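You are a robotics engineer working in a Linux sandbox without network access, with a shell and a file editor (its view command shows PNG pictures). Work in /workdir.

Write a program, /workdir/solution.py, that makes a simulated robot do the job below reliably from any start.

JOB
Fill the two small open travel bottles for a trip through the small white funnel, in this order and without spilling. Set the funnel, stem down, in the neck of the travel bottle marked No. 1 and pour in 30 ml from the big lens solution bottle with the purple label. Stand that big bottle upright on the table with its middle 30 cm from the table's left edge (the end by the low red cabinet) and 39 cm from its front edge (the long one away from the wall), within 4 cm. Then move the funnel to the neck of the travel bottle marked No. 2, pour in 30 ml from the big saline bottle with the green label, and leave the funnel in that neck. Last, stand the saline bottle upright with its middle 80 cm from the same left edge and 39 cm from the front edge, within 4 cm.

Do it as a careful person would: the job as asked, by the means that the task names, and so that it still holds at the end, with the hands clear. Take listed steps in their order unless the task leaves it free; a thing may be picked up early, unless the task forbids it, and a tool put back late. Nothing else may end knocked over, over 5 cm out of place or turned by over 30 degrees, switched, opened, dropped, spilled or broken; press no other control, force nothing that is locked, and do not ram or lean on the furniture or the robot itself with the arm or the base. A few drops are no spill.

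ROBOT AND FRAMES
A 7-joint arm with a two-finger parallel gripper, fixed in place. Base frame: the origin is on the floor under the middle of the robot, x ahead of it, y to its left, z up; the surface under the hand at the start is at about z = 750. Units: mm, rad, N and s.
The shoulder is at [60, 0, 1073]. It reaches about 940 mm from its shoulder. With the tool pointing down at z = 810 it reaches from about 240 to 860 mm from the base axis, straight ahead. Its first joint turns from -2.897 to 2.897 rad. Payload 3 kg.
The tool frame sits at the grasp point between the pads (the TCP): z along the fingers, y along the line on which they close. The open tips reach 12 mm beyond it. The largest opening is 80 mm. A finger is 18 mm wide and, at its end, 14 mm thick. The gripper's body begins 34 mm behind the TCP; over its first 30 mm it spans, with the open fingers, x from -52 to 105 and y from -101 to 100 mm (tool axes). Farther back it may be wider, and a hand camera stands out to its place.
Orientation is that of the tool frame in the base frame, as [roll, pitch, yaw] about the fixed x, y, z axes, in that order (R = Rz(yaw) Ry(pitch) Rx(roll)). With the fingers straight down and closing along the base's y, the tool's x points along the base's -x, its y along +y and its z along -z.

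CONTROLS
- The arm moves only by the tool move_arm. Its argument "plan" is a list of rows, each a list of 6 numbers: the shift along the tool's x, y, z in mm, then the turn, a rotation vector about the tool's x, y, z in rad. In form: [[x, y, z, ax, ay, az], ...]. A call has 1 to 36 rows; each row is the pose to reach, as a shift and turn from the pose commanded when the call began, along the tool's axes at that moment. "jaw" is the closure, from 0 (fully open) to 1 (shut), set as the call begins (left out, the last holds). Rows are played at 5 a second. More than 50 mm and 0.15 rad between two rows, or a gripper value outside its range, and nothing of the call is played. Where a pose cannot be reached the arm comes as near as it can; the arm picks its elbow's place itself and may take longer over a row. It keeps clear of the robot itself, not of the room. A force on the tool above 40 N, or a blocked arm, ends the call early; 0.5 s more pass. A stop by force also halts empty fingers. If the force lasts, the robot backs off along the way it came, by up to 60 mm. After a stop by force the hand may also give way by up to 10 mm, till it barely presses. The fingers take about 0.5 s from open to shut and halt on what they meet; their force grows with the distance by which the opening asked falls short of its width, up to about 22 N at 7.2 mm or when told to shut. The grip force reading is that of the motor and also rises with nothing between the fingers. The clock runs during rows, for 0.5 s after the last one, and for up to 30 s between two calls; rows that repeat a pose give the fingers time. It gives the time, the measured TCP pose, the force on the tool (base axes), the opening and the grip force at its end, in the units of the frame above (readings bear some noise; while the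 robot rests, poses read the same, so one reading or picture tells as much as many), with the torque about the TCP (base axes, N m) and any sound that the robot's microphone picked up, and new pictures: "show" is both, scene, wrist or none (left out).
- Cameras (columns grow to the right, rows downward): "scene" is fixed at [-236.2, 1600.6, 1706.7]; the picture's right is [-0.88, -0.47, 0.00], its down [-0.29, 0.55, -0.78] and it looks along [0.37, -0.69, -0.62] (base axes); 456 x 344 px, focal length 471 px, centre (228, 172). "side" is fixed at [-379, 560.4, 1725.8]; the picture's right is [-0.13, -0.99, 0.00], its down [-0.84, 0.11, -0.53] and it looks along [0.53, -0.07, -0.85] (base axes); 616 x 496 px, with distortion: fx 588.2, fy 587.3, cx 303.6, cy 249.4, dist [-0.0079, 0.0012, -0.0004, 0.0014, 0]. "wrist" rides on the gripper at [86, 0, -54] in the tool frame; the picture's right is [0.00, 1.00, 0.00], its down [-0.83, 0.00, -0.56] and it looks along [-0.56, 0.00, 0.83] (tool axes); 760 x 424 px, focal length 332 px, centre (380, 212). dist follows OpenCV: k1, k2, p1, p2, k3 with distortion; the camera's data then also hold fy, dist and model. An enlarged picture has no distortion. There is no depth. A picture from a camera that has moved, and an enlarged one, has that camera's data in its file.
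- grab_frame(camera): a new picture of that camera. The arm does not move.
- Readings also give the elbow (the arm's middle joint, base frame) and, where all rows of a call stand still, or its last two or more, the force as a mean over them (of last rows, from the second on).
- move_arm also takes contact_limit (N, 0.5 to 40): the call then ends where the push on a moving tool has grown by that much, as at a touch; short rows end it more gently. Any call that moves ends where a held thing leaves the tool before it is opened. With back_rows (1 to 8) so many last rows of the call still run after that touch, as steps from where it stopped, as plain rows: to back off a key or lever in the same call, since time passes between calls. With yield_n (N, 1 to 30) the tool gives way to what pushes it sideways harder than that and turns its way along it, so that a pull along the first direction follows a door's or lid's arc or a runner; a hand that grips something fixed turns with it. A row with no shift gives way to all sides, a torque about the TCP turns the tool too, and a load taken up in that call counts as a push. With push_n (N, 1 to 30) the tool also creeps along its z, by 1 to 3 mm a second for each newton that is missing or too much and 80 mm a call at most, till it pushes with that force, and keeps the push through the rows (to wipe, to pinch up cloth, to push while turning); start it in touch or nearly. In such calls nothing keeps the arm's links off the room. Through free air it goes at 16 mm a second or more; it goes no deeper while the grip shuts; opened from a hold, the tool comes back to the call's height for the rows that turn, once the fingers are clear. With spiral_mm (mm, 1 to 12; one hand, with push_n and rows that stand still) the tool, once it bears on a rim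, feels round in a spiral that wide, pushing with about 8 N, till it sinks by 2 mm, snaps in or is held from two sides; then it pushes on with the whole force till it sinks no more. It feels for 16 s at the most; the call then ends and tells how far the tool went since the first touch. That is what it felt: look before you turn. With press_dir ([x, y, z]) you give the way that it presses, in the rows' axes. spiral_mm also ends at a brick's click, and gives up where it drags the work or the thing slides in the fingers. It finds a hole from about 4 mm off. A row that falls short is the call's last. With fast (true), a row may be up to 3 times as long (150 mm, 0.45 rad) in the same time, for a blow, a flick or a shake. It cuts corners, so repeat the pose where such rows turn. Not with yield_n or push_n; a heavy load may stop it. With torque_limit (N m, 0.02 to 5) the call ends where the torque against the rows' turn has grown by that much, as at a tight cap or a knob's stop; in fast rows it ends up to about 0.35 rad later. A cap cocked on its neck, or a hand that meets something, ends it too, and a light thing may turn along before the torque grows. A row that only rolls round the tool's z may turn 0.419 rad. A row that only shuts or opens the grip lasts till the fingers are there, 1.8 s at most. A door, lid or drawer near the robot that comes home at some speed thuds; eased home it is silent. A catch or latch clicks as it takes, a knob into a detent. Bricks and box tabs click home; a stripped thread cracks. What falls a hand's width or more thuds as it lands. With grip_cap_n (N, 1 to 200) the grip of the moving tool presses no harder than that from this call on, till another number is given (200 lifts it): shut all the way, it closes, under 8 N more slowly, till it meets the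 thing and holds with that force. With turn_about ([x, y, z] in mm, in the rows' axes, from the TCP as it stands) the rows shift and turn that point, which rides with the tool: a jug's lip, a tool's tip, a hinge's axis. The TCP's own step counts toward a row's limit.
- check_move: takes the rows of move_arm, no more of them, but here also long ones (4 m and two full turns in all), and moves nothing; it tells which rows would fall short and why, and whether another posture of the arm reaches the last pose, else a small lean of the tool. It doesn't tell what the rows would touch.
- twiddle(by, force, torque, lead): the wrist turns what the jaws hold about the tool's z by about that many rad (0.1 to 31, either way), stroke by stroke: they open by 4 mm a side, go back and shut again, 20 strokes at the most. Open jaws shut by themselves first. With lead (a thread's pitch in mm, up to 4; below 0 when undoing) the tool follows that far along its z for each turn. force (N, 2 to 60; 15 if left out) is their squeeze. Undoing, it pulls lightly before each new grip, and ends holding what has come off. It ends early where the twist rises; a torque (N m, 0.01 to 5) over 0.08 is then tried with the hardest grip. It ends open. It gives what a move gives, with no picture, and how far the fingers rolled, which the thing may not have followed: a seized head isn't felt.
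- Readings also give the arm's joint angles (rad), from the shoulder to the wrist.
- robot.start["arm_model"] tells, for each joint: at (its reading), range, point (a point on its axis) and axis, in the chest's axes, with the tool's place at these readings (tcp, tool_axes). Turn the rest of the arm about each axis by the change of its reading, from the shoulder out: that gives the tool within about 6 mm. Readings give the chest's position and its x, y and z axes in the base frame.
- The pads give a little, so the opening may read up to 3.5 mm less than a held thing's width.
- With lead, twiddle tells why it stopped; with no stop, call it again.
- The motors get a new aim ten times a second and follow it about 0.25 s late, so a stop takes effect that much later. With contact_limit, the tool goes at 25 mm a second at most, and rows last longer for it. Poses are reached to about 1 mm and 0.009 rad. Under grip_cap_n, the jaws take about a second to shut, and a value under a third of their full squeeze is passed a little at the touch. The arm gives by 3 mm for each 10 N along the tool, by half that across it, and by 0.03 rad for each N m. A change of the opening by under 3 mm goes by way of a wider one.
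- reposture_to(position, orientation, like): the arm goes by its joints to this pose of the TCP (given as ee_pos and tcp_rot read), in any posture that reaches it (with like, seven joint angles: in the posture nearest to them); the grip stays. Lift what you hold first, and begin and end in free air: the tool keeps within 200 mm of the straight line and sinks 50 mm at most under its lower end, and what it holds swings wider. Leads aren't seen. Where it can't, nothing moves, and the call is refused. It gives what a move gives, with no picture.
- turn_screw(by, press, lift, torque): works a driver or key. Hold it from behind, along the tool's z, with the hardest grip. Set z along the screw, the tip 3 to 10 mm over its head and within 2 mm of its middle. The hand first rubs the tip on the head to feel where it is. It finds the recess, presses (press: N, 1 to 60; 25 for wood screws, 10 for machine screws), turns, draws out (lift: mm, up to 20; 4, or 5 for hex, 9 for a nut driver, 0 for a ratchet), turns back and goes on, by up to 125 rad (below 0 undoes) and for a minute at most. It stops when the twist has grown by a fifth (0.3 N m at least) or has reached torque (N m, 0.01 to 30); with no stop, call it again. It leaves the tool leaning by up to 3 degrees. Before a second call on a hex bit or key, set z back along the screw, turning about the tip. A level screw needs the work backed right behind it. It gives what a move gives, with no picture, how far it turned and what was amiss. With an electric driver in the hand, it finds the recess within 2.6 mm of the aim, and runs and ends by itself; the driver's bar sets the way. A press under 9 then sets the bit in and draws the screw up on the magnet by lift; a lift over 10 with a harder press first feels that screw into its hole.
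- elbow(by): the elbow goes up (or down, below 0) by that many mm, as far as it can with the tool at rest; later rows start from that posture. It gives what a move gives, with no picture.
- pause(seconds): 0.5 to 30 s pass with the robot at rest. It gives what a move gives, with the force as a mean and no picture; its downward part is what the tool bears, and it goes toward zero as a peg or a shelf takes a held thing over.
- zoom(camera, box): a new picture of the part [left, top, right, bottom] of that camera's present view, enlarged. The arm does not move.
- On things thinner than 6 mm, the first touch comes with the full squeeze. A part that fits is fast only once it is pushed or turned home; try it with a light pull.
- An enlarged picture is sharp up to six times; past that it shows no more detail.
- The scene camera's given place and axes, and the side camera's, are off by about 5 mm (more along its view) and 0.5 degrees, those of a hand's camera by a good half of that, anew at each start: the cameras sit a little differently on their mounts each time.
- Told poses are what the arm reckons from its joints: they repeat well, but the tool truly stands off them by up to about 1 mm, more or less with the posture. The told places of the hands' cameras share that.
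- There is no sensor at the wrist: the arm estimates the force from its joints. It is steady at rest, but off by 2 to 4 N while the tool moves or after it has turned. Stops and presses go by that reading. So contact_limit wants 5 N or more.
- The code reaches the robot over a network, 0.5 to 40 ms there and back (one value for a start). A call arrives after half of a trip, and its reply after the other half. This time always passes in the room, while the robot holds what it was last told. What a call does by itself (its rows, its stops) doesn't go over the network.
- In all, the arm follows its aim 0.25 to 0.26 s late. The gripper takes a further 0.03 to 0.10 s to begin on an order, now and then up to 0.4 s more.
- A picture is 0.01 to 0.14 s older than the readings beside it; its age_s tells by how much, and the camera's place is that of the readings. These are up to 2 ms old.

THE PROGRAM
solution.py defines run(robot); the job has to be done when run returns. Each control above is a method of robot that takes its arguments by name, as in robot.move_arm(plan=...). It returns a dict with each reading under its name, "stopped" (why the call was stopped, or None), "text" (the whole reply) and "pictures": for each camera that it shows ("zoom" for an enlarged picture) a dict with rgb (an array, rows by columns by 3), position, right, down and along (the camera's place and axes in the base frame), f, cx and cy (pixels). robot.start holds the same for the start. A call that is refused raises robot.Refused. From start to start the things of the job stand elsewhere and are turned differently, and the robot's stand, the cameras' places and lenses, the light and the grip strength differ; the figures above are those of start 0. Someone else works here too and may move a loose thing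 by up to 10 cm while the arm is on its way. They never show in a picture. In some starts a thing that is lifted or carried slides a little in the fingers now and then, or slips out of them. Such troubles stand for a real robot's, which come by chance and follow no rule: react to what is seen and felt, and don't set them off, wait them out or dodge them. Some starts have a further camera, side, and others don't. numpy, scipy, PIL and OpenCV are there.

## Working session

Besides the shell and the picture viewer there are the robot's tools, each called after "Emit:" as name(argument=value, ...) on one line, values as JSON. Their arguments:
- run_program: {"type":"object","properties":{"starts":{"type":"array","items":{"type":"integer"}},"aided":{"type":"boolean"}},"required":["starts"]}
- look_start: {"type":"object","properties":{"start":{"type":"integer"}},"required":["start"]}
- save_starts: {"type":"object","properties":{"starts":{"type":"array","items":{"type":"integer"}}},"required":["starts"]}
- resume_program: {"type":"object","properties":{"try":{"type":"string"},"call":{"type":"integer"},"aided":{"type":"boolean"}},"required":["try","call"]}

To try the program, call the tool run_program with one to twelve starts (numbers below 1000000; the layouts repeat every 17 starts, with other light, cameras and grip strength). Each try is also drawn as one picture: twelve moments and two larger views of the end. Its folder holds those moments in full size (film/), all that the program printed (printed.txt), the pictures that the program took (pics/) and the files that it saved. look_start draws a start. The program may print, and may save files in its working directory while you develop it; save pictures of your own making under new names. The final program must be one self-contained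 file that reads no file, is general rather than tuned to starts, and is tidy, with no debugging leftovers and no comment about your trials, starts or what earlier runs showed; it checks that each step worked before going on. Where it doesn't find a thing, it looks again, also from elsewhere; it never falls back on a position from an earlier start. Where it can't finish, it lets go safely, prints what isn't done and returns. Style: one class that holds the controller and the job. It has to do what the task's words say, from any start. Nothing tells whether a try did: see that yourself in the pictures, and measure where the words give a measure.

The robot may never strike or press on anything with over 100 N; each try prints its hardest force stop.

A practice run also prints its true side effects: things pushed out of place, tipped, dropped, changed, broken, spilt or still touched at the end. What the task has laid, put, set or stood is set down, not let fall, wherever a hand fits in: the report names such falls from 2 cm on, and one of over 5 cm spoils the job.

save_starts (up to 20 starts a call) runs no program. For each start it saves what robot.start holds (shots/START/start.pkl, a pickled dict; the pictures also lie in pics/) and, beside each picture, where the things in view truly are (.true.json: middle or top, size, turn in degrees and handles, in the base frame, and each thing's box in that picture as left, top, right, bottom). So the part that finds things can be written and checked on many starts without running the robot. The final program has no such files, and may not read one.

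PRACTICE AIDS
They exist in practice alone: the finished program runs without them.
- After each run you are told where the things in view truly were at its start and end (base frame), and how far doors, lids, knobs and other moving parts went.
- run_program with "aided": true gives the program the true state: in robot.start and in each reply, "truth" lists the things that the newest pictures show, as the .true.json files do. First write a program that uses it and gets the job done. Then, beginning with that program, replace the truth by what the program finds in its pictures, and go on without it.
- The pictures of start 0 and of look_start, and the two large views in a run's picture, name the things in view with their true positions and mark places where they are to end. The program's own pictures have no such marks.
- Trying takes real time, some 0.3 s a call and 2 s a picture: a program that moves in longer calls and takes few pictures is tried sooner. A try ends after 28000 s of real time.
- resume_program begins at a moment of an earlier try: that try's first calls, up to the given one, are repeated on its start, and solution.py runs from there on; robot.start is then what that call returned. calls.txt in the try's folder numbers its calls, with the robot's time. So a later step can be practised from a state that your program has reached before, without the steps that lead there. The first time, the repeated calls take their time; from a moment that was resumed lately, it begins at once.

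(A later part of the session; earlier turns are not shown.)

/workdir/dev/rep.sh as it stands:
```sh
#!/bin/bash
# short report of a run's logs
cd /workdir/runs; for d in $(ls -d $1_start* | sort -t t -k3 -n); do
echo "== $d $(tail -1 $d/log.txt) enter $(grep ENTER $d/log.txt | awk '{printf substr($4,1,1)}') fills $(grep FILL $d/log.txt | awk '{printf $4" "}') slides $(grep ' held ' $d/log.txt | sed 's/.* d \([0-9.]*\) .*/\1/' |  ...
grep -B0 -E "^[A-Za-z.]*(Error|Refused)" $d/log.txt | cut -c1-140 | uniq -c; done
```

Emit:
run_program(starts=[35,36,37,38,39,40,41,42,43,44], aided=true)

```text
start 35: the program ran to its end; ended at 819 s after 414 calls; force stops 0; side effects: none; picture: runs/022_start35/film.png
truly, at the start (base frame, mm): small funnel middle [184.0, 467.0, 782.0], turned -45.0 degrees; travel bottle middle [281.0, 612.0, 790.0], turned -79.0 degrees; lens solution bottle middle [105.0, 765.0, 828.0], turned 132.0 degrees; table top [343.0, 739.0, 750.0], turned -45.0 degrees; travel bottle middle [418.0, 497.0, 790.0], turned 115.0 degrees; saline bottle middle [490.0, 336.0, 828.0], turned -127.0 degrees
truly, at the end (base frame, mm): small funnel middle [418.0, 497.0, 833.0], turned -65.0 degrees; travel bottle middle [281.0, 612.0, 790.0], turned -79.0 degrees; lens solution bottle middle [181.0, 817.0, 828.0], turned 139.0 degrees; table top [343.0, 739.0, 750.0], turned -45.0 degrees; travel bottle middle [418.0, 497.0, 790.0], turned 115.0 degrees; saline bottle middle [536.0, 465.0, 828.0], turned -84.0 degrees; dosing cup middle [184.0, 467.0, 771.0], turned -45.0 degrees; travel bottle cap middle [586.0, 742.0, 761.0], turned -45.0 degrees
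truly, parts that move: saline bottle flip lid turns from 0 (shut) to 150 (open) degrees: -0 at the start, -0 to -0 on the way, -0 at the end; lens solution bottle flip lid turns from 0 (shut) to 150 (open) degrees: -0 at the start, -0 to -0 on the way, -0 at the end
Setback: the lens solution bottle has slid too far in the fingers
Setback: the saline bottle has slid too far in the fingers
Setback: the saline bottle has slid too far in the fingers
filled [30.4 31.5]

start 36: the program ran to its end; ended at 791 s after 391 calls; force stops 0; side effects: none; picture: runs/022_start36/film.png
truly, at the start (base frame, mm): small funnel middle [219.0, 431.0, 782.0], turned -45.0 degrees; travel bottle middle [328.0, 508.0, 790.0], turned 5.0 degrees; lens solution bottle middle [213.0, 644.0, 828.0], turned 39.0 degrees; table top [378.0, 704.0, 750.0], turned -45.0 degrees; travel bottle middle [418.0, 443.0, 790.0], turned 155.0 degrees; saline bottle middle [492.0, 284.0, 828.0], turned 83.0 degrees; dosing cup middle [219.0, 431.0, 771.0], turned -45.0 degrees
truly, at the end (base frame, mm): small funnel middle [418.0, 443.0, 833.0], turned -55.0 degrees; travel bottle middle [329.0, 508.0, 790.0], turned 5.0 degrees; lens solution bottle middle [213.0, 784.0, 828.0], turned 38.0 degrees; table top [378.0, 704.0, 750.0], turned -45.0 degrees; travel bottle middle [418.0, 443.0, 790.0], turned 155.0 degrees; saline bottle middle [568.0, 431.0, 828.0], turned 52.0 degrees; dosing cup middle [219.0, 431.0, 771.0], turned -45.0 degrees; travel bottle cap middle [613.0, 698.0, 761.0], turned -45.0 degrees
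truly, parts that move: saline bottle flip lid turns from 0 (shut) to 150 (open) degrees: -0 at the start, -0 to -0 on the way, -0 at the end; lens solution bottle flip lid turns from 0 (shut) to 150 (open) degrees: -0 at the start, -0 to -0 on the way, -0 at the end
Setback: the lens solution bottle has slid too far in the fingers
Setback: the funnel is not to be seen in the bottle's neck
filled [29.4 29.3]

start 37: the program ran to its end; ended at 512 s after 263 calls; force stops 0; side effects: none; picture: runs/022_start37/film.png
truly, at the start (base frame, mm): small funnel middle [184.0, 467.0, 782.0], turned -45.0 degrees; travel bottle middle [186.0, 630.0, 790.0], turned 19.0 degrees; lens solution bottle middle [88.0, 682.0, 828.0], turned -45.0 degrees; table top [343.0, 739.0, 750.0], turned -45.0 degrees; travel bottle middle [283.0, 528.0, 790.0], turned 169.0 degrees; saline bottle middle [395.0, 332.0, 828.0], turned 54.0 degrees; dosing cup middle [184.0, 467.0, 771.0], turned -45.0 degrees
truly, at the end (base frame, mm): small funnel middle [283.0, 528.0, 837.0], turned 151.0 degrees; travel bottle middle [186.0, 630.0, 790.0], turned 19.0 degrees; lens solution bottle middle [181.0, 818.0, 828.0], turned -28.0 degrees; table top [343.0, 739.0, 750.0], turned -45.0 degrees; travel bottle middle [283.0, 528.0, 790.0], turned 169.0 degrees; saline bottle middle [534.0, 465.0, 828.0], turned 17.0 degrees; dosing cup middle [184.0, 467.0, 771.0], turned -45.0 degrees; travel bottle cap middle [533.0, 689.0, 761.0], turned -45.0 degrees; travel bottle cap middle [590.0, 632.0, 761.0], turned -45.0 degrees; lens solution bottle flip lid middle [434.0, 788.0, 771.0], turned to -0.0 degrees (shut 0.0, open 150.0); lens solution bottle cap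 middle [434.0, 788.0, 759.0], turned -45.0 degrees; saline bottle flip lid middle [378.0, 844.0, 771.0], turned to -0.0 degrees (shut 0.0, open 150.0); saline bottle cap middle [378.0, 844.0, 759.0], turned -45.0 degrees
truly, parts that move: saline bottle flip lid turns from 0 (shut) to 150 (open) degrees: -0 at the start, -0 to -0 on the way, -0 at the end; lens solution bottle flip lid turns from 0 (shut) to 150 (open) degrees: -0 at the start, -0 to -0 on the way, -0 at the end
filled [30.7 35. ]

start 38: the program ran to its end; ended at 548 s after 264 calls; force stops 0; side effects: none; picture: runs/022_start38/film.png
truly, at the start (base frame, mm): small funnel middle [410.0, 200.0, 782.0], turned -90.0 degrees; travel bottle middle [550.0, 224.0, 790.0], turned -90.0 degrees; lens solution bottle middle [533.0, 489.0, 828.0], turned 121.0 degrees; table top [715.0, 280.0, 750.0], turned -90.0 degrees; travel bottle middle [547.0, 167.0, 790.0], turned -165.0 degrees; saline bottle middle [475.0, 59.0, 828.0], turned -17.0 degrees; dosing cup middle [410.0, 200.0, 771.0], turned -90.0 degrees
truly, at the end (base frame, mm): small funnel middle [547.0, 167.0, 837.0], turned 121.0 degrees; travel bottle middle [550.0, 224.0, 790.0], turned -90.0 degrees; lens solution bottle middle [655.0, 449.0, 828.0], turned 127.0 degrees; table top [715.0, 280.0, 750.0], turned -90.0 degrees; travel bottle middle [547.0, 167.0, 790.0], turned -165.0 degrees; saline bottle middle [655.0, -51.0, 828.0], turned -75.0 degrees; dosing cup middle [410.0, 200.0, 771.0], turned -90.0 degrees; travel bottle cap middle [850.0, 84.0, 761.0], turned -90.0 degrees; lens solution bottle flip lid middle [850.0, 224.0, 771.0], turned to -0.0 degrees (shut 0.0, open 150.0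); lens solution bottle cap middle [850.0, 224.0, 759.0], turned -90.0 degrees; travel bottle cap middle [850.0, 4.0, 761.0], turned -90.0 degrees
truly, parts that move: lens solution bottle flip lid turns from 0 (shut) to 150 (open) degrees: -0 at the start, -0 to -0 on the way, -0 at the end; saline bottle flip lid turns from 0 (shut) to 150 (open) degrees: -0 at the start, -0 to -0 on the way, -0 at the end
filled [29.3 31.6]

start 39: the program ran to its end; ended at 544 s after 276 calls; force stops 0; side effects: none; picture: runs/022_start39/film.png
truly, at the start (base frame, mm): small funnel middle [410.0, 100.0, 782.0], turned -90.0 degrees; travel bottle middle [562.0, 87.0, 790.0], turned 84.0 degrees; lens solution bottle middle [563.0, 342.0, 828.0], turned 113.0 degrees; table top [715.0, 180.0, 750.0], turned -90.0 degrees; travel bottle middle [570.0, 12.0, 790.0], turned -59.0 degrees; saline bottle middle [542.0, -150.0, 828.0], turned -64.0 degrees; dosing cup middle [410.0, 100.0, 771.0], turned -90.0 degrees
truly, at the end (base frame, mm): small funnel middle [570.0, 12.0, 833.0], turned 151.0 degrees; travel bottle middle [562.0, 87.0, 790.0], turned 84.0 degrees; lens solution bottle middle [658.0, 350.0, 828.0], turned 125.0 degrees; table top [715.0, 180.0, 750.0], turned -90.0 degrees; travel bottle middle [570.0, 12.0, 790.0], turned -59.0 degrees; saline bottle middle [657.0, -148.0, 828.0], turned -94.0 degrees; dosing cup middle [410.0, 100.0, 771.0], turned -90.0 degrees; travel bottle cap middle [874.0, 10.0, 761.0], turned -90.0 degrees; travel bottle cap middle [874.0, -70.0, 761.0], turned -90.0 degrees; lens solution bottle flip lid middle [874.0, 150.0, 771.0], turned to -0.0 degrees (shut 0.0, open 150.0)
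truly, parts that move: lens solution bottle flip lid turns from 0 (shut) to 150 (open) degrees: -0 at the start, -0 to -0 on the way, -0 at the end; saline bottle flip lid turns from 0 (shut) to 150 (open) degrees: -0 at the start, -0 to -0 on the way, -0 at the end
filled [31.3 30. ]

start 40: the program ran to its end; ended at 589 s after 290 calls; force stops 0; side effects: none; picture: runs/022_start40/film.png
truly, at the start (base frame, mm): small funnel middle [219.0, 431.0, 782.0], turned -45.0 degrees; travel bottle middle [354.0, 480.0, 790.0], turned 123.0 degrees; lens solution bottle middle [177.0, 639.0, 828.0], turned -126.0 degrees; table top [378.0, 704.0, 750.0], turned -45.0 degrees; travel bottle middle [467.0, 363.0, 790.0], turned 30.0 degrees; saline bottle middle [588.0, 197.0, 828.0], turned 64.0 degrees
truly, at the end (base frame, mm): small funnel middle [467.0, 364.0, 833.0], turned -59.0 degrees; travel bottle middle [354.0, 480.0, 790.0], turned 123.0 degrees; lens solution bottle middle [215.0, 782.0, 828.0], turned -102.0 degrees; table top [378.0, 704.0, 750.0], turned -45.0 degrees; travel bottle middle [467.0, 364.0, 790.0], turned 31.0 degrees; saline bottle middle [569.0, 427.0, 828.0], turned 77.0 degrees; dosing cup middle [219.0, 431.0, 771.0], turned -45.0 degrees; travel bottle cap middle [578.0, 663.0, 761.0], turned -45.0 degrees; travel bottle cap middle [634.0, 606.0, 761.0], turned -45.0 degrees; lens solution bottle flip lid middle [478.0, 762.0, 771.0], turned to -0.0 degrees (shut 0.0, open 150.0); lens solution bottle cap middle [479.0, 762.0, 759.0], turned -45.0 degrees; saline bottle flip lid middle [422.0, 818.0, 771.0], turned to -0.0 degrees (shut 0.0, open 150.0)
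truly, parts that move: saline bottle flip lid turns from 0 (shut) to 150 (open) degrees: -0 at the start, -0 to -0 on the way, -0 at the end; lens solution bottle flip lid turns from 0 (shut) to 150 (open) degrees: -0 at the start, -0 to -0 on the way, -0 at the end; kitchen scale tare button slides from 0 (shut) to 2 (open) mm: -0 at the start, -0 to -0 on the way, -0 at the end
filled [31.  30.7]

start 41: the program ran to its end; ended at 560 s after 294 calls; force stops 0; side effects: none; picture: runs/022_start41/film.png
truly, at the start (base frame, mm): small funnel middle [184.0, 467.0, 782.0], turned -45.0 degrees; travel bottle middle [336.0, 523.0, 790.0], turned -3.0 degrees; lens solution bottle middle [214.0, 602.0, 828.0], turned 114.0 degrees; table top [343.0, 739.0, 750.0], turned -45.0 degrees; travel bottle middle [413.0, 431.0, 790.0], turned 90.0 degrees; saline bottle middle [448.0, 312.0, 828.0], turned 155.0 degrees; dosing cup middle [184.0, 467.0, 771.0], turned -45.0 degrees
truly, at the end (base frame, mm): small funnel middle [413.0, 431.0, 833.0], turned -90.0 degrees; travel bottle middle [336.0, 523.0, 790.0], turned -3.0 degrees; lens solution bottle middle [180.0, 818.0, 828.0], turned 147.0 degrees; table top [343.0, 739.0, 750.0], turned -45.0 degrees; travel bottle middle [413.0, 431.0, 790.0], turned 90.0 degrees; saline bottle middle [533.0, 465.0, 828.0], turned 120.0 degrees; dosing cup middle [184.0, 467.0, 771.0], turned -45.0 degrees; lens solution bottle flip lid middle [490.0, 782.0, 771.0], turned to -0.0 degrees (shut 0.0, open 150.0); travel bottle cap middle [590.0, 683.0, 761.0], turned -45.0 degrees; lens solution bottle cap middle [491.0, 782.0, 759.0], turned -45.0 degrees; travel bottle cap middle [646.0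, 626.0, 761.0], turned -45.0 degrees; saline bottle flip lid middle [434.0, 838.0, 771.0], turned to -0.0 degrees (shut 0.0, open 150.0); saline bottle cap middle [434.0, 839.0, 759.0], turned -45.0 degrees
truly, parts that move: saline bottle flip lid turns from 0 (shut) to 150 (open) degrees: -0 at the start, -0 to -0 on the way, -0 at the end; lens solution bottle flip lid turns from 0 (shut) to 150 (open) degrees: -0 at the start, -0 to -0 on the way, -0 at the end
Setback: the lens solution bottle has slid too far in the fingers
filled [31.1 29.6]

start 42: the program ran to its end; ended at 590 s after 299 calls; force stops 0; side effects: none; picture: runs/022_start42/film.png
truly, at the start (base frame, mm): small funnel middle [219.0, 431.0, 782.0], turned -45.0 degrees; travel bottle middle [345.0, 557.0, 790.0], turned -59.0 degrees; lens solution bottle middle [221.0, 640.0, 828.0], turned -67.0 degrees; table top [378.0, 704.0, 750.0], turned -45.0 degrees; travel bottle middle [420.0, 458.0, 790.0], turned -50.0 degrees; saline bottle middle [455.0, 358.0, 828.0], turned -168.0 degrees
truly, at the end (base frame, mm): small funnel middle [420.0, 458.0, 833.0], turned -114.0 degrees; travel bottle middle [345.0, 557.0, 790.0], turned -59.0 degrees; lens solution bottle middle [212.0, 785.0, 828.0], turned -45.0 degrees; table top [378.0, 704.0, 750.0], turned -45.0 degrees; travel bottle middle [420.0, 458.0, 790.0], turned -54.0 degrees; saline bottle middle [566.0, 431.0, 828.0], turned 149.0 degrees; dosing cup middle [219.0, 431.0, 771.0], turned -45.0 degrees; travel bottle cap middle [620.0, 705.0, 761.0], turned -45.0 degrees
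truly, parts that move: saline bottle flip lid turns from 0 (shut) to 150 (open) degrees: -0 at the start, -0 to -0 on the way, -0 at the end; lens solution bottle flip lid turns from 0 (shut) to 150 (open) degrees: -0 at the start, -0 to -0 on the way, -0 at the end
Setback: the saline bottle has slid too far in the fingers
filled [30.8 31.6]

start 43: the program ran to its end; ended at 670 s after 328 calls; force stops 0; side effects: none; picture: runs/022_start43/film.png
truly, at the start (base frame, mm): small funnel middle [254.0, 467.0, 782.0], turned -45.0 degrees; travel bottle middle [279.0, 694.0, 790.0], turned 34.0 degrees; lens solution bottle middle [189.0, 762.0, 828.0], turned 114.0 degrees; table top [413.0, 739.0, 750.0], turned -45.0 degrees; travel bottle middle [416.0, 567.0, 790.0], turned -142.0 degrees; saline bottle middle [491.0, 427.0, 828.0], turned -139.0 degrees; dosing cup middle [254.0, 467.0, 771.0], turned -45.0 degrees
truly, at the end (base frame, mm): small funnel middle [416.0, 567.0, 833.0], turned 157.0 degrees; travel bottle middle [279.0, 694.0, 790.0], turned 35.0 degrees; lens solution bottle middle [232.0, 818.0, 828.0], turned 101.0 degrees; table top [413.0, 739.0, 750.0], turned -45.0 degrees; travel bottle middle [416.0, 567.0, 790.0], turned -143.0 degrees; saline bottle middle [601.0, 466.0, 828.0], turned -149.0 degrees; dosing cup middle [254.0, 467.0, 771.0], turned -45.0 degrees; travel bottle cap middle [656.0, 741.0, 761.0], turned -45.0 degrees
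truly, parts that move: saline bottle flip lid turns from 0 (shut) to 150 (open) degrees: -0 at the start, -0 to -0 on the way, -0 at the end; lens solution bottle flip lid turns from 0 (shut) to 150 (open) degrees: -0 at the start, -0 to -0 on the way, -0 at the end
Setback: the lens solution bottle has slid too far in the fingers
filled [32.9 29.3]

start 44: the program ran to its end; ended at 601 s after 294 calls; force stops 0; side effects: none; picture: runs/022_start44/film.png
truly, at the start (base frame, mm): small funnel middle [184.0, 467.0, 782.0], turned -45.0 degrees; travel bottle middle [189.0, 627.0, 790.0], turned 59.0 degrees; lens solution bottle middle [93.0, 687.0, 828.0], turned -45.0 degrees; table top [343.0, 739.0, 750.0], turned -45.0 degrees; travel bottle middle [295.0, 507.0, 790.0], turned 78.0 degrees; saline bottle middle [336.0, 405.0, 828.0], turned 99.0 degrees; dosing cup middle [184.0, 467.0, 771.0], turned -45.0 degrees
truly, at the end (base frame, mm): small funnel middle [295.0, 507.0, 833.0], turned -39.0 degrees; travel bottle middle [189.0, 627.0, 790.0], turned 59.0 degrees; lens solution bottle middle [177.0, 819.0, 828.0], turned -19.0 degrees; table top [343.0, 739.0, 750.0], turned -45.0 degrees; travel bottle middle [295.0, 507.0, 790.0], turned 81.0 degrees; saline bottle middle [531.0, 465.0, 828.0], turned 60.0 degrees; dosing cup middle [184.0, 467.0, 771.0], turned -45.0 degrees; travel bottle cap middle [539.0, 695.0, 761.0], turned -45.0 degrees; travel bottle cap middle [595.0, 638.0, 761.0], turned -45.0 degrees; lens solution bottle flip lid middle [439.0, 794.0, 771.0], turned to -0.0 degrees (shut 0.0, open 150.0); lens solution bottle cap middle [440.0, 794.0, 759.0], turned -45.0 degrees; saline bottle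 flip lid middle [383.0, 850.0, 771.0], turned to -0.0 degrees (shut 0.0, open 150.0); saline bottle cap middle [383.0, 850.0, 759.0], turned -45.0 degrees
truly, parts that move: saline bottle flip lid turns from 0 (shut) to 150 (open) degrees: -0 at the start, -0 to -0 on the way, -0 at the end; lens solution bottle flip lid turns from 0 (shut) to 150 (open) degrees: -0 at the start, -0 to -0 on the way, -0 at the end
filled [31.  34.7]
```

```bash
cd /workdir/dev; ./rep.sh 022
```

```text
== 022_start35 [414 818s] end cpu 43 enter TT fills 0.0 0.9 15.1 19.8 23.5 30.4 0.0 17.6 18.9 25.2 29.0 27.8 28.4 31.5  slides 14.4 5.3 6.5 7.3 4.2 6.3 10.0 4.5 4.8 11.0 
      1 RuntimeError: the lens solution bottle has slid too far in the fingers
      1 --
      1 RuntimeError: the saline bottle has slid too far in the fingers
      1 --
      1 RuntimeError: the saline bottle has slid too far in the fingers
== 022_start36 [391 791s] end cpu 39 enter TT fills 0.0 1.4 1.4 10.4 19.3 23.5 25.5 29.4 0.0 14.1 24.6 26.8 27.7 29.3  slides 17.1 7.7 4.0 4.2 6.7 3.4 
      1 RuntimeError: the lens solution bottle has slid too far in the fingers
      1 --
      1 RuntimeError: the funnel is not to be seen in the bottle's neck
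== 022_start37 [263 512s] end cpu 26 enter TFT fills 0.0 10.0 9.5 22.5 30.7 0.0 19.0 26.7 35.0  slides 7.0 8.4 4.1 4.2 8.4 9.7 4.2 
== 022_start38 [264 548s] end cpu 24 enter TT fills 0.0 12.2 20.4 25.9 27.7 29.3 0.0 21.7 28.0 29.0 31.6  slides 
== 022_start39 [276 544s] end cpu 25 enter TT fills 0.0 11.3 20.4 24.2 31.3 0.0 18.6 26.0 28.0 30.0  slides 
== 022_start40 [290 589s] end cpu 28 enter TT fills 0.0 17.1 24.4 27.8 29.0 31.0 0.0 14.3 26.3 27.9 30.7  slides 
== 022_start41 [294 560s] end cpu 30 enter TT fills 0.0 1.6 15.3 22.6 24.8 31.1 0.0 26.1 27.0 29.6  slides 22.9 3.2 5.9 4.5 13.7 
      1 RuntimeError: the lens solution bottle has slid too far in the fingers
== 022_start42 [299 590s] end cpu 31 enter TT fills 0.0 13.0 20.9 23.4 30.8 0.0 15.0 23.2 27.3 27.5 31.6  slides 6.2 4.7 5.3 6.0 5.0 5.1 
      1 RuntimeError: the saline bottle has slid too far in the fingers
== 022_start43 [328 670s] end cpu 32 enter TT fills 0.0 13.6 14.3 26.6 28.2 28.8 28.6 32.9 0.0 14.9 24.0 27.8 29.3  slides 16.2 5.1 5.2 6.0 
      1 RuntimeError: the lens solution bottle has slid too far in the fingers
== 022_start44 [294 601s] end cpu 26 enter TT fills 0.0 15.0 21.0 22.8 26.5 29.0 31.0 0.0 16.9 21.1 24.5 34.7  slides 3.2 
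```

```bash
cd /workdir; for s in 37 44; do echo == $s; awk '/ENTER True/{c++} c>=2' runs/022_start$s/log.txt | grep -E "held big|level|FILL|pour \[|rec |grip 0" | sed 's/q [0-9 ]* grip/grip/' | cut -c1-150 | head -32; done
```

```text
== 37
[179 331s] grip 0 48.6 6.2 at [282.4 527.9 864.6] [-0.1, -1.0, 0.0]
[193 356s] grip 0 65.7 33.1 at [399.3 329.7 838.7] [-3.8, 1.0, 0.7]
[195 359s] held big grip [-90.2  -1.5   6.7] swing 0.5 d 2.9 tilt 1.0 | err [-3.   0.6 -1.6] 0
[198 366s] held big grip [-88.6  -0.4   2.9] swing 0.9 d 4.2 tilt 10.1 | err [ 0.2 -0.5 -0.7] 9
[198 366s] level 103.77 q 0.53 -> 347.6
[199 366s] level 3.65 q -0.01 -> 2.2
[199 366s] FILL 0.0 given 0.0
[199 366s] pour [120.  60.] -1.0 vol 347.6 amount 17.2 offset -1.20
[202 377s] held big grip [-88.6  -0.6   3.2] swing 0.7 d 0.3 tilt 65.4 | err [ 0.2 -0.1 -0.1] 65
[207 393s]   rec 2.1:71.9 3.1:76.6 3.4:76.6 6.7:76.6 7.3:71.9 model 17.2
[210 399s] held big grip [-88.6  -0.6   3. ] swing 0.9 d 0.2 tilt 9.7 | err [-0.9 -0.2 -0.6] 9
[210 399s] level 98.11 q 0.68 -> 328.6
[211 399s] level 23.25 q 0.36 -> 18.6
[211 399s] FILL 19.0 given 19.0
[211 399s] pour [120.  60.] -1.0 vol 328.6 amount 6.8 offset -1.12
[214 410s] held big grip [-88.6  -0.8   3.9] swing 0.3 d 0.9 tilt 67.3 | err [ 0.3 -0.2  0.1] 67
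[219 425s]   rec 2.1:74.0 3.1:77.4 3.4:77.4 4.9:77.4 5.5:72.5 model 6.8
[222 431s] held big grip [-91.   -0.5   4.7] swing -0.2 d 2.5 tilt 9.5 | err [-0.4 -0.3 -0.2] 9
[222 431s] level 95.82 q 0.72 -> 320.9
[223 431s] level 33.05 q 0.48 -> 26.8
[223 431s] FILL 26.7 given 26.7
[223 431s] pour [120.  60.] -1.0 vol 320.9 amount 2.5 offset -1.06
[226 442s] held big grip [-92.6  -0.9  12.9] swing -4.7 d 8.4 tilt 66.2 | err [ 0.2 -0.3 -0.5] 67
[231 457s]   rec 2.1:74.7 3.1:77.2 3.4:77.2 5.5:77.2 6.1:72.7 model 2.5
[234 463s] held big grip [-102.2   -0.6   11.9] swing -2.5 d 9.7 tilt 11.8 | err [-0.4 -0.2 -0.8] 11
[234 463s] level 93.49 q 0.76 -> 313.1
[235 463s] level 43.40 q 0.49 -> 35.4
[235 463s] FILL 35.0 given 34.5
[237 466s] held big grip [-102.1   -0.4   11.4] swing -2.2 d 0.5 tilt 0.4 | err [-0.4 -0.7 -0.3] 0
[239 468s] held big grip [-102.5   -0.4    7.2] swing 0.3 d 4.2 tilt 2.9 | err [-0.5 -0.5 -0.9] 2
[241 472s] held big grip [-102.5   -0.4    7.2] swing 0.3 d 0.0 tilt 0.1 | err [-0.6 -0.6 -0.5] 1
[242 474s] grip 0 65.2 3.3 at [537.9 457.9 852.9] [0.2, -0.6, -2.1]
== 44
[201 392s] grip 0 49.9 5.2 at [294.6 507.2 865.7] [0.9, -0.2, 1.4]
[212 412s] grip 0 66.7 24.1 at [340.6 403.1 837.6] [2.7, -0.4, 0.2]
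[214 416s] held big grip [-88.2   1.6   6.8] swing 0.2 d 2.0 tilt 0.9 | err [-2.   1.9 -0.6] 0
[217 423s] held big grip [-87.1   0.2   4.2] swing 0.4 d 3.2 tilt 9.8 | err [0.2 0.9 0.5] 9
[217 423s] level 103.95 q 0.62 -> 348.2
[218 423s] level 0.47 q 0.16 -> -0.4
[218 423s] FILL 0.0 given 0.0
[218 423s] pour [120.  60.] -1.0 vol 348.2 amount 17.2 offset -1.20
[221 434s] held big grip [-87.1  -0.1   3.8] swing 0.6 d 0.5 tilt 65.4 | err [-0.3  0.5  0.9] 65
[226 453s]   rec 2.1:71.8 3.1:76.3 3.4:76.3 9.1:76.3 9.7:71.7 model 17.3
[229 458s] held big grip [-87.    0.    3.9] swing 0.6 d 0.2 tilt 9.4 | err [0.2 0.9 0.1] 9
[229 458s] level 98.91 q 0.77 -> 331.3
[230 458s] level 21.45 q 0.32 -> 17.1
[230 458s] FILL 16.9 given 16.9
[230 458s] pour [120.  60.] -1.0 vol 331.3 amount 7.9 offset -1.22
[233 469s] held big grip [-87.1  -0.    3.5] swing 0.8 d 0.4 tilt 67.5 | err [0.  0.6 1. ] 67
[238 484s]   rec 2.1:73.9 3.1:77.3 3.4:77.3 5.1:77.3 5.7:72.8 model 7.9
[241 490s] held big grip [-87.    0.    3.9] swing 0.6 d 0.4 tilt 9.4 | err [1.  1.  0.7] 9
[241 490s] level 97.63 q 0.82 -> 327.0
[242 490s] level 26.03 q 0.45 -> 20.9
[242 490s] FILL 21.1 given 21.2
[242 490s] pour [120.  60.] -1.0 vol 327.0 amount 5.6 offset -1.47
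[245 501s] held big grip [-87.1   0.2   3.5] swing 0.8 d 0.4 tilt 68.0 | err [-0.6  0.2  0. ] 67
[250 515s]   rec 2.1:74.6 3.1:77.8 3.4:77.8 4.4:77.8 5.0:73.1 model 5.3
[253 521s] held big grip [-87.   -0.    3.8] swing 0.6 d 0.4 tilt 9.3 | err [0.9 0.9 1. ] 9
[253 521s] level 96.69 q 0.82 -> 323.8
[254 521s] level 30.41 q 0.41 -> 24.6
[254 521s] FILL 24.5 given 24.4
[254 521s] pour [120.  60.] -1.0 vol 323.8 amount 3.7 offset -1.66
[257 532s] held big grip [-87.1  -0.5   5.1] swing -0.2 d 1.4 tilt 67.7 | err [-0.7  1.   0.2] 68
[262 547s]   rec 2.2:75.1 3.2:77.8 3.5:77.8 5.5:77.8 6.1:73.5 model 3.7
[265 553s] held big grip [-87.    0.1   4.2] swing 0.4 d 1.1 tilt 10.0 | err [0.6 0.8 0.5] 9
```

```bash
cd /workdir; wc -l dev/core.py; ls dev runs | head -150
```

```text
1287 dev/core.py
dev:
_t.py
base.py
cal.py
core.py
core_v1.py
core_v2.py
data.py
dbg.py
digit.py
e1.py
e2.py
e3.py
e4.py
e5.py
e6.py
ed.py
fit.py
flow.py
kin.py
kp.py
lay.py
mk.sh
mos.py
pic.py
py
rep.sh
res.sh
shp.py
shp2.py
t_cal.py
t_det.py
t_fit.py
t_fun.py
t_fun2.py
t_hand.py
t_held.py
t_lab.py
t_lev.py
t_plan.py
t_pres.py
t_pres2.py
t_shape.py
t_surv.py
tab.py
x1.py
x2.py
x3.py
x4.py
x5.py
x_feel.py

runs:
002_start4
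003_start4
004_start16
005_start16
006_start16
007_start0
007_start1
007_start15
007_start4
007_start7
007_start9
008_start0
008_start13
009_start0
010_start0
011_start0
012_start0
013_start0
014_start0
014_start13
015_start1
015_start11
015_start13
015_start2
015_start3
015_start5
016_start1
017_start1
017_start21
017_start23
017_start24
017_start25
017_start3
018_start21
019_start21
020_start21
020_start26
020_start27
020_start28
020_start29
020_start30
020_start31
020_start32
020_start33
020_start34
021_start31
022_start35
022_start36
022_start37
022_start38
022_start39
022_start40
022_start41
022_start42
022_start43
022_start44
```

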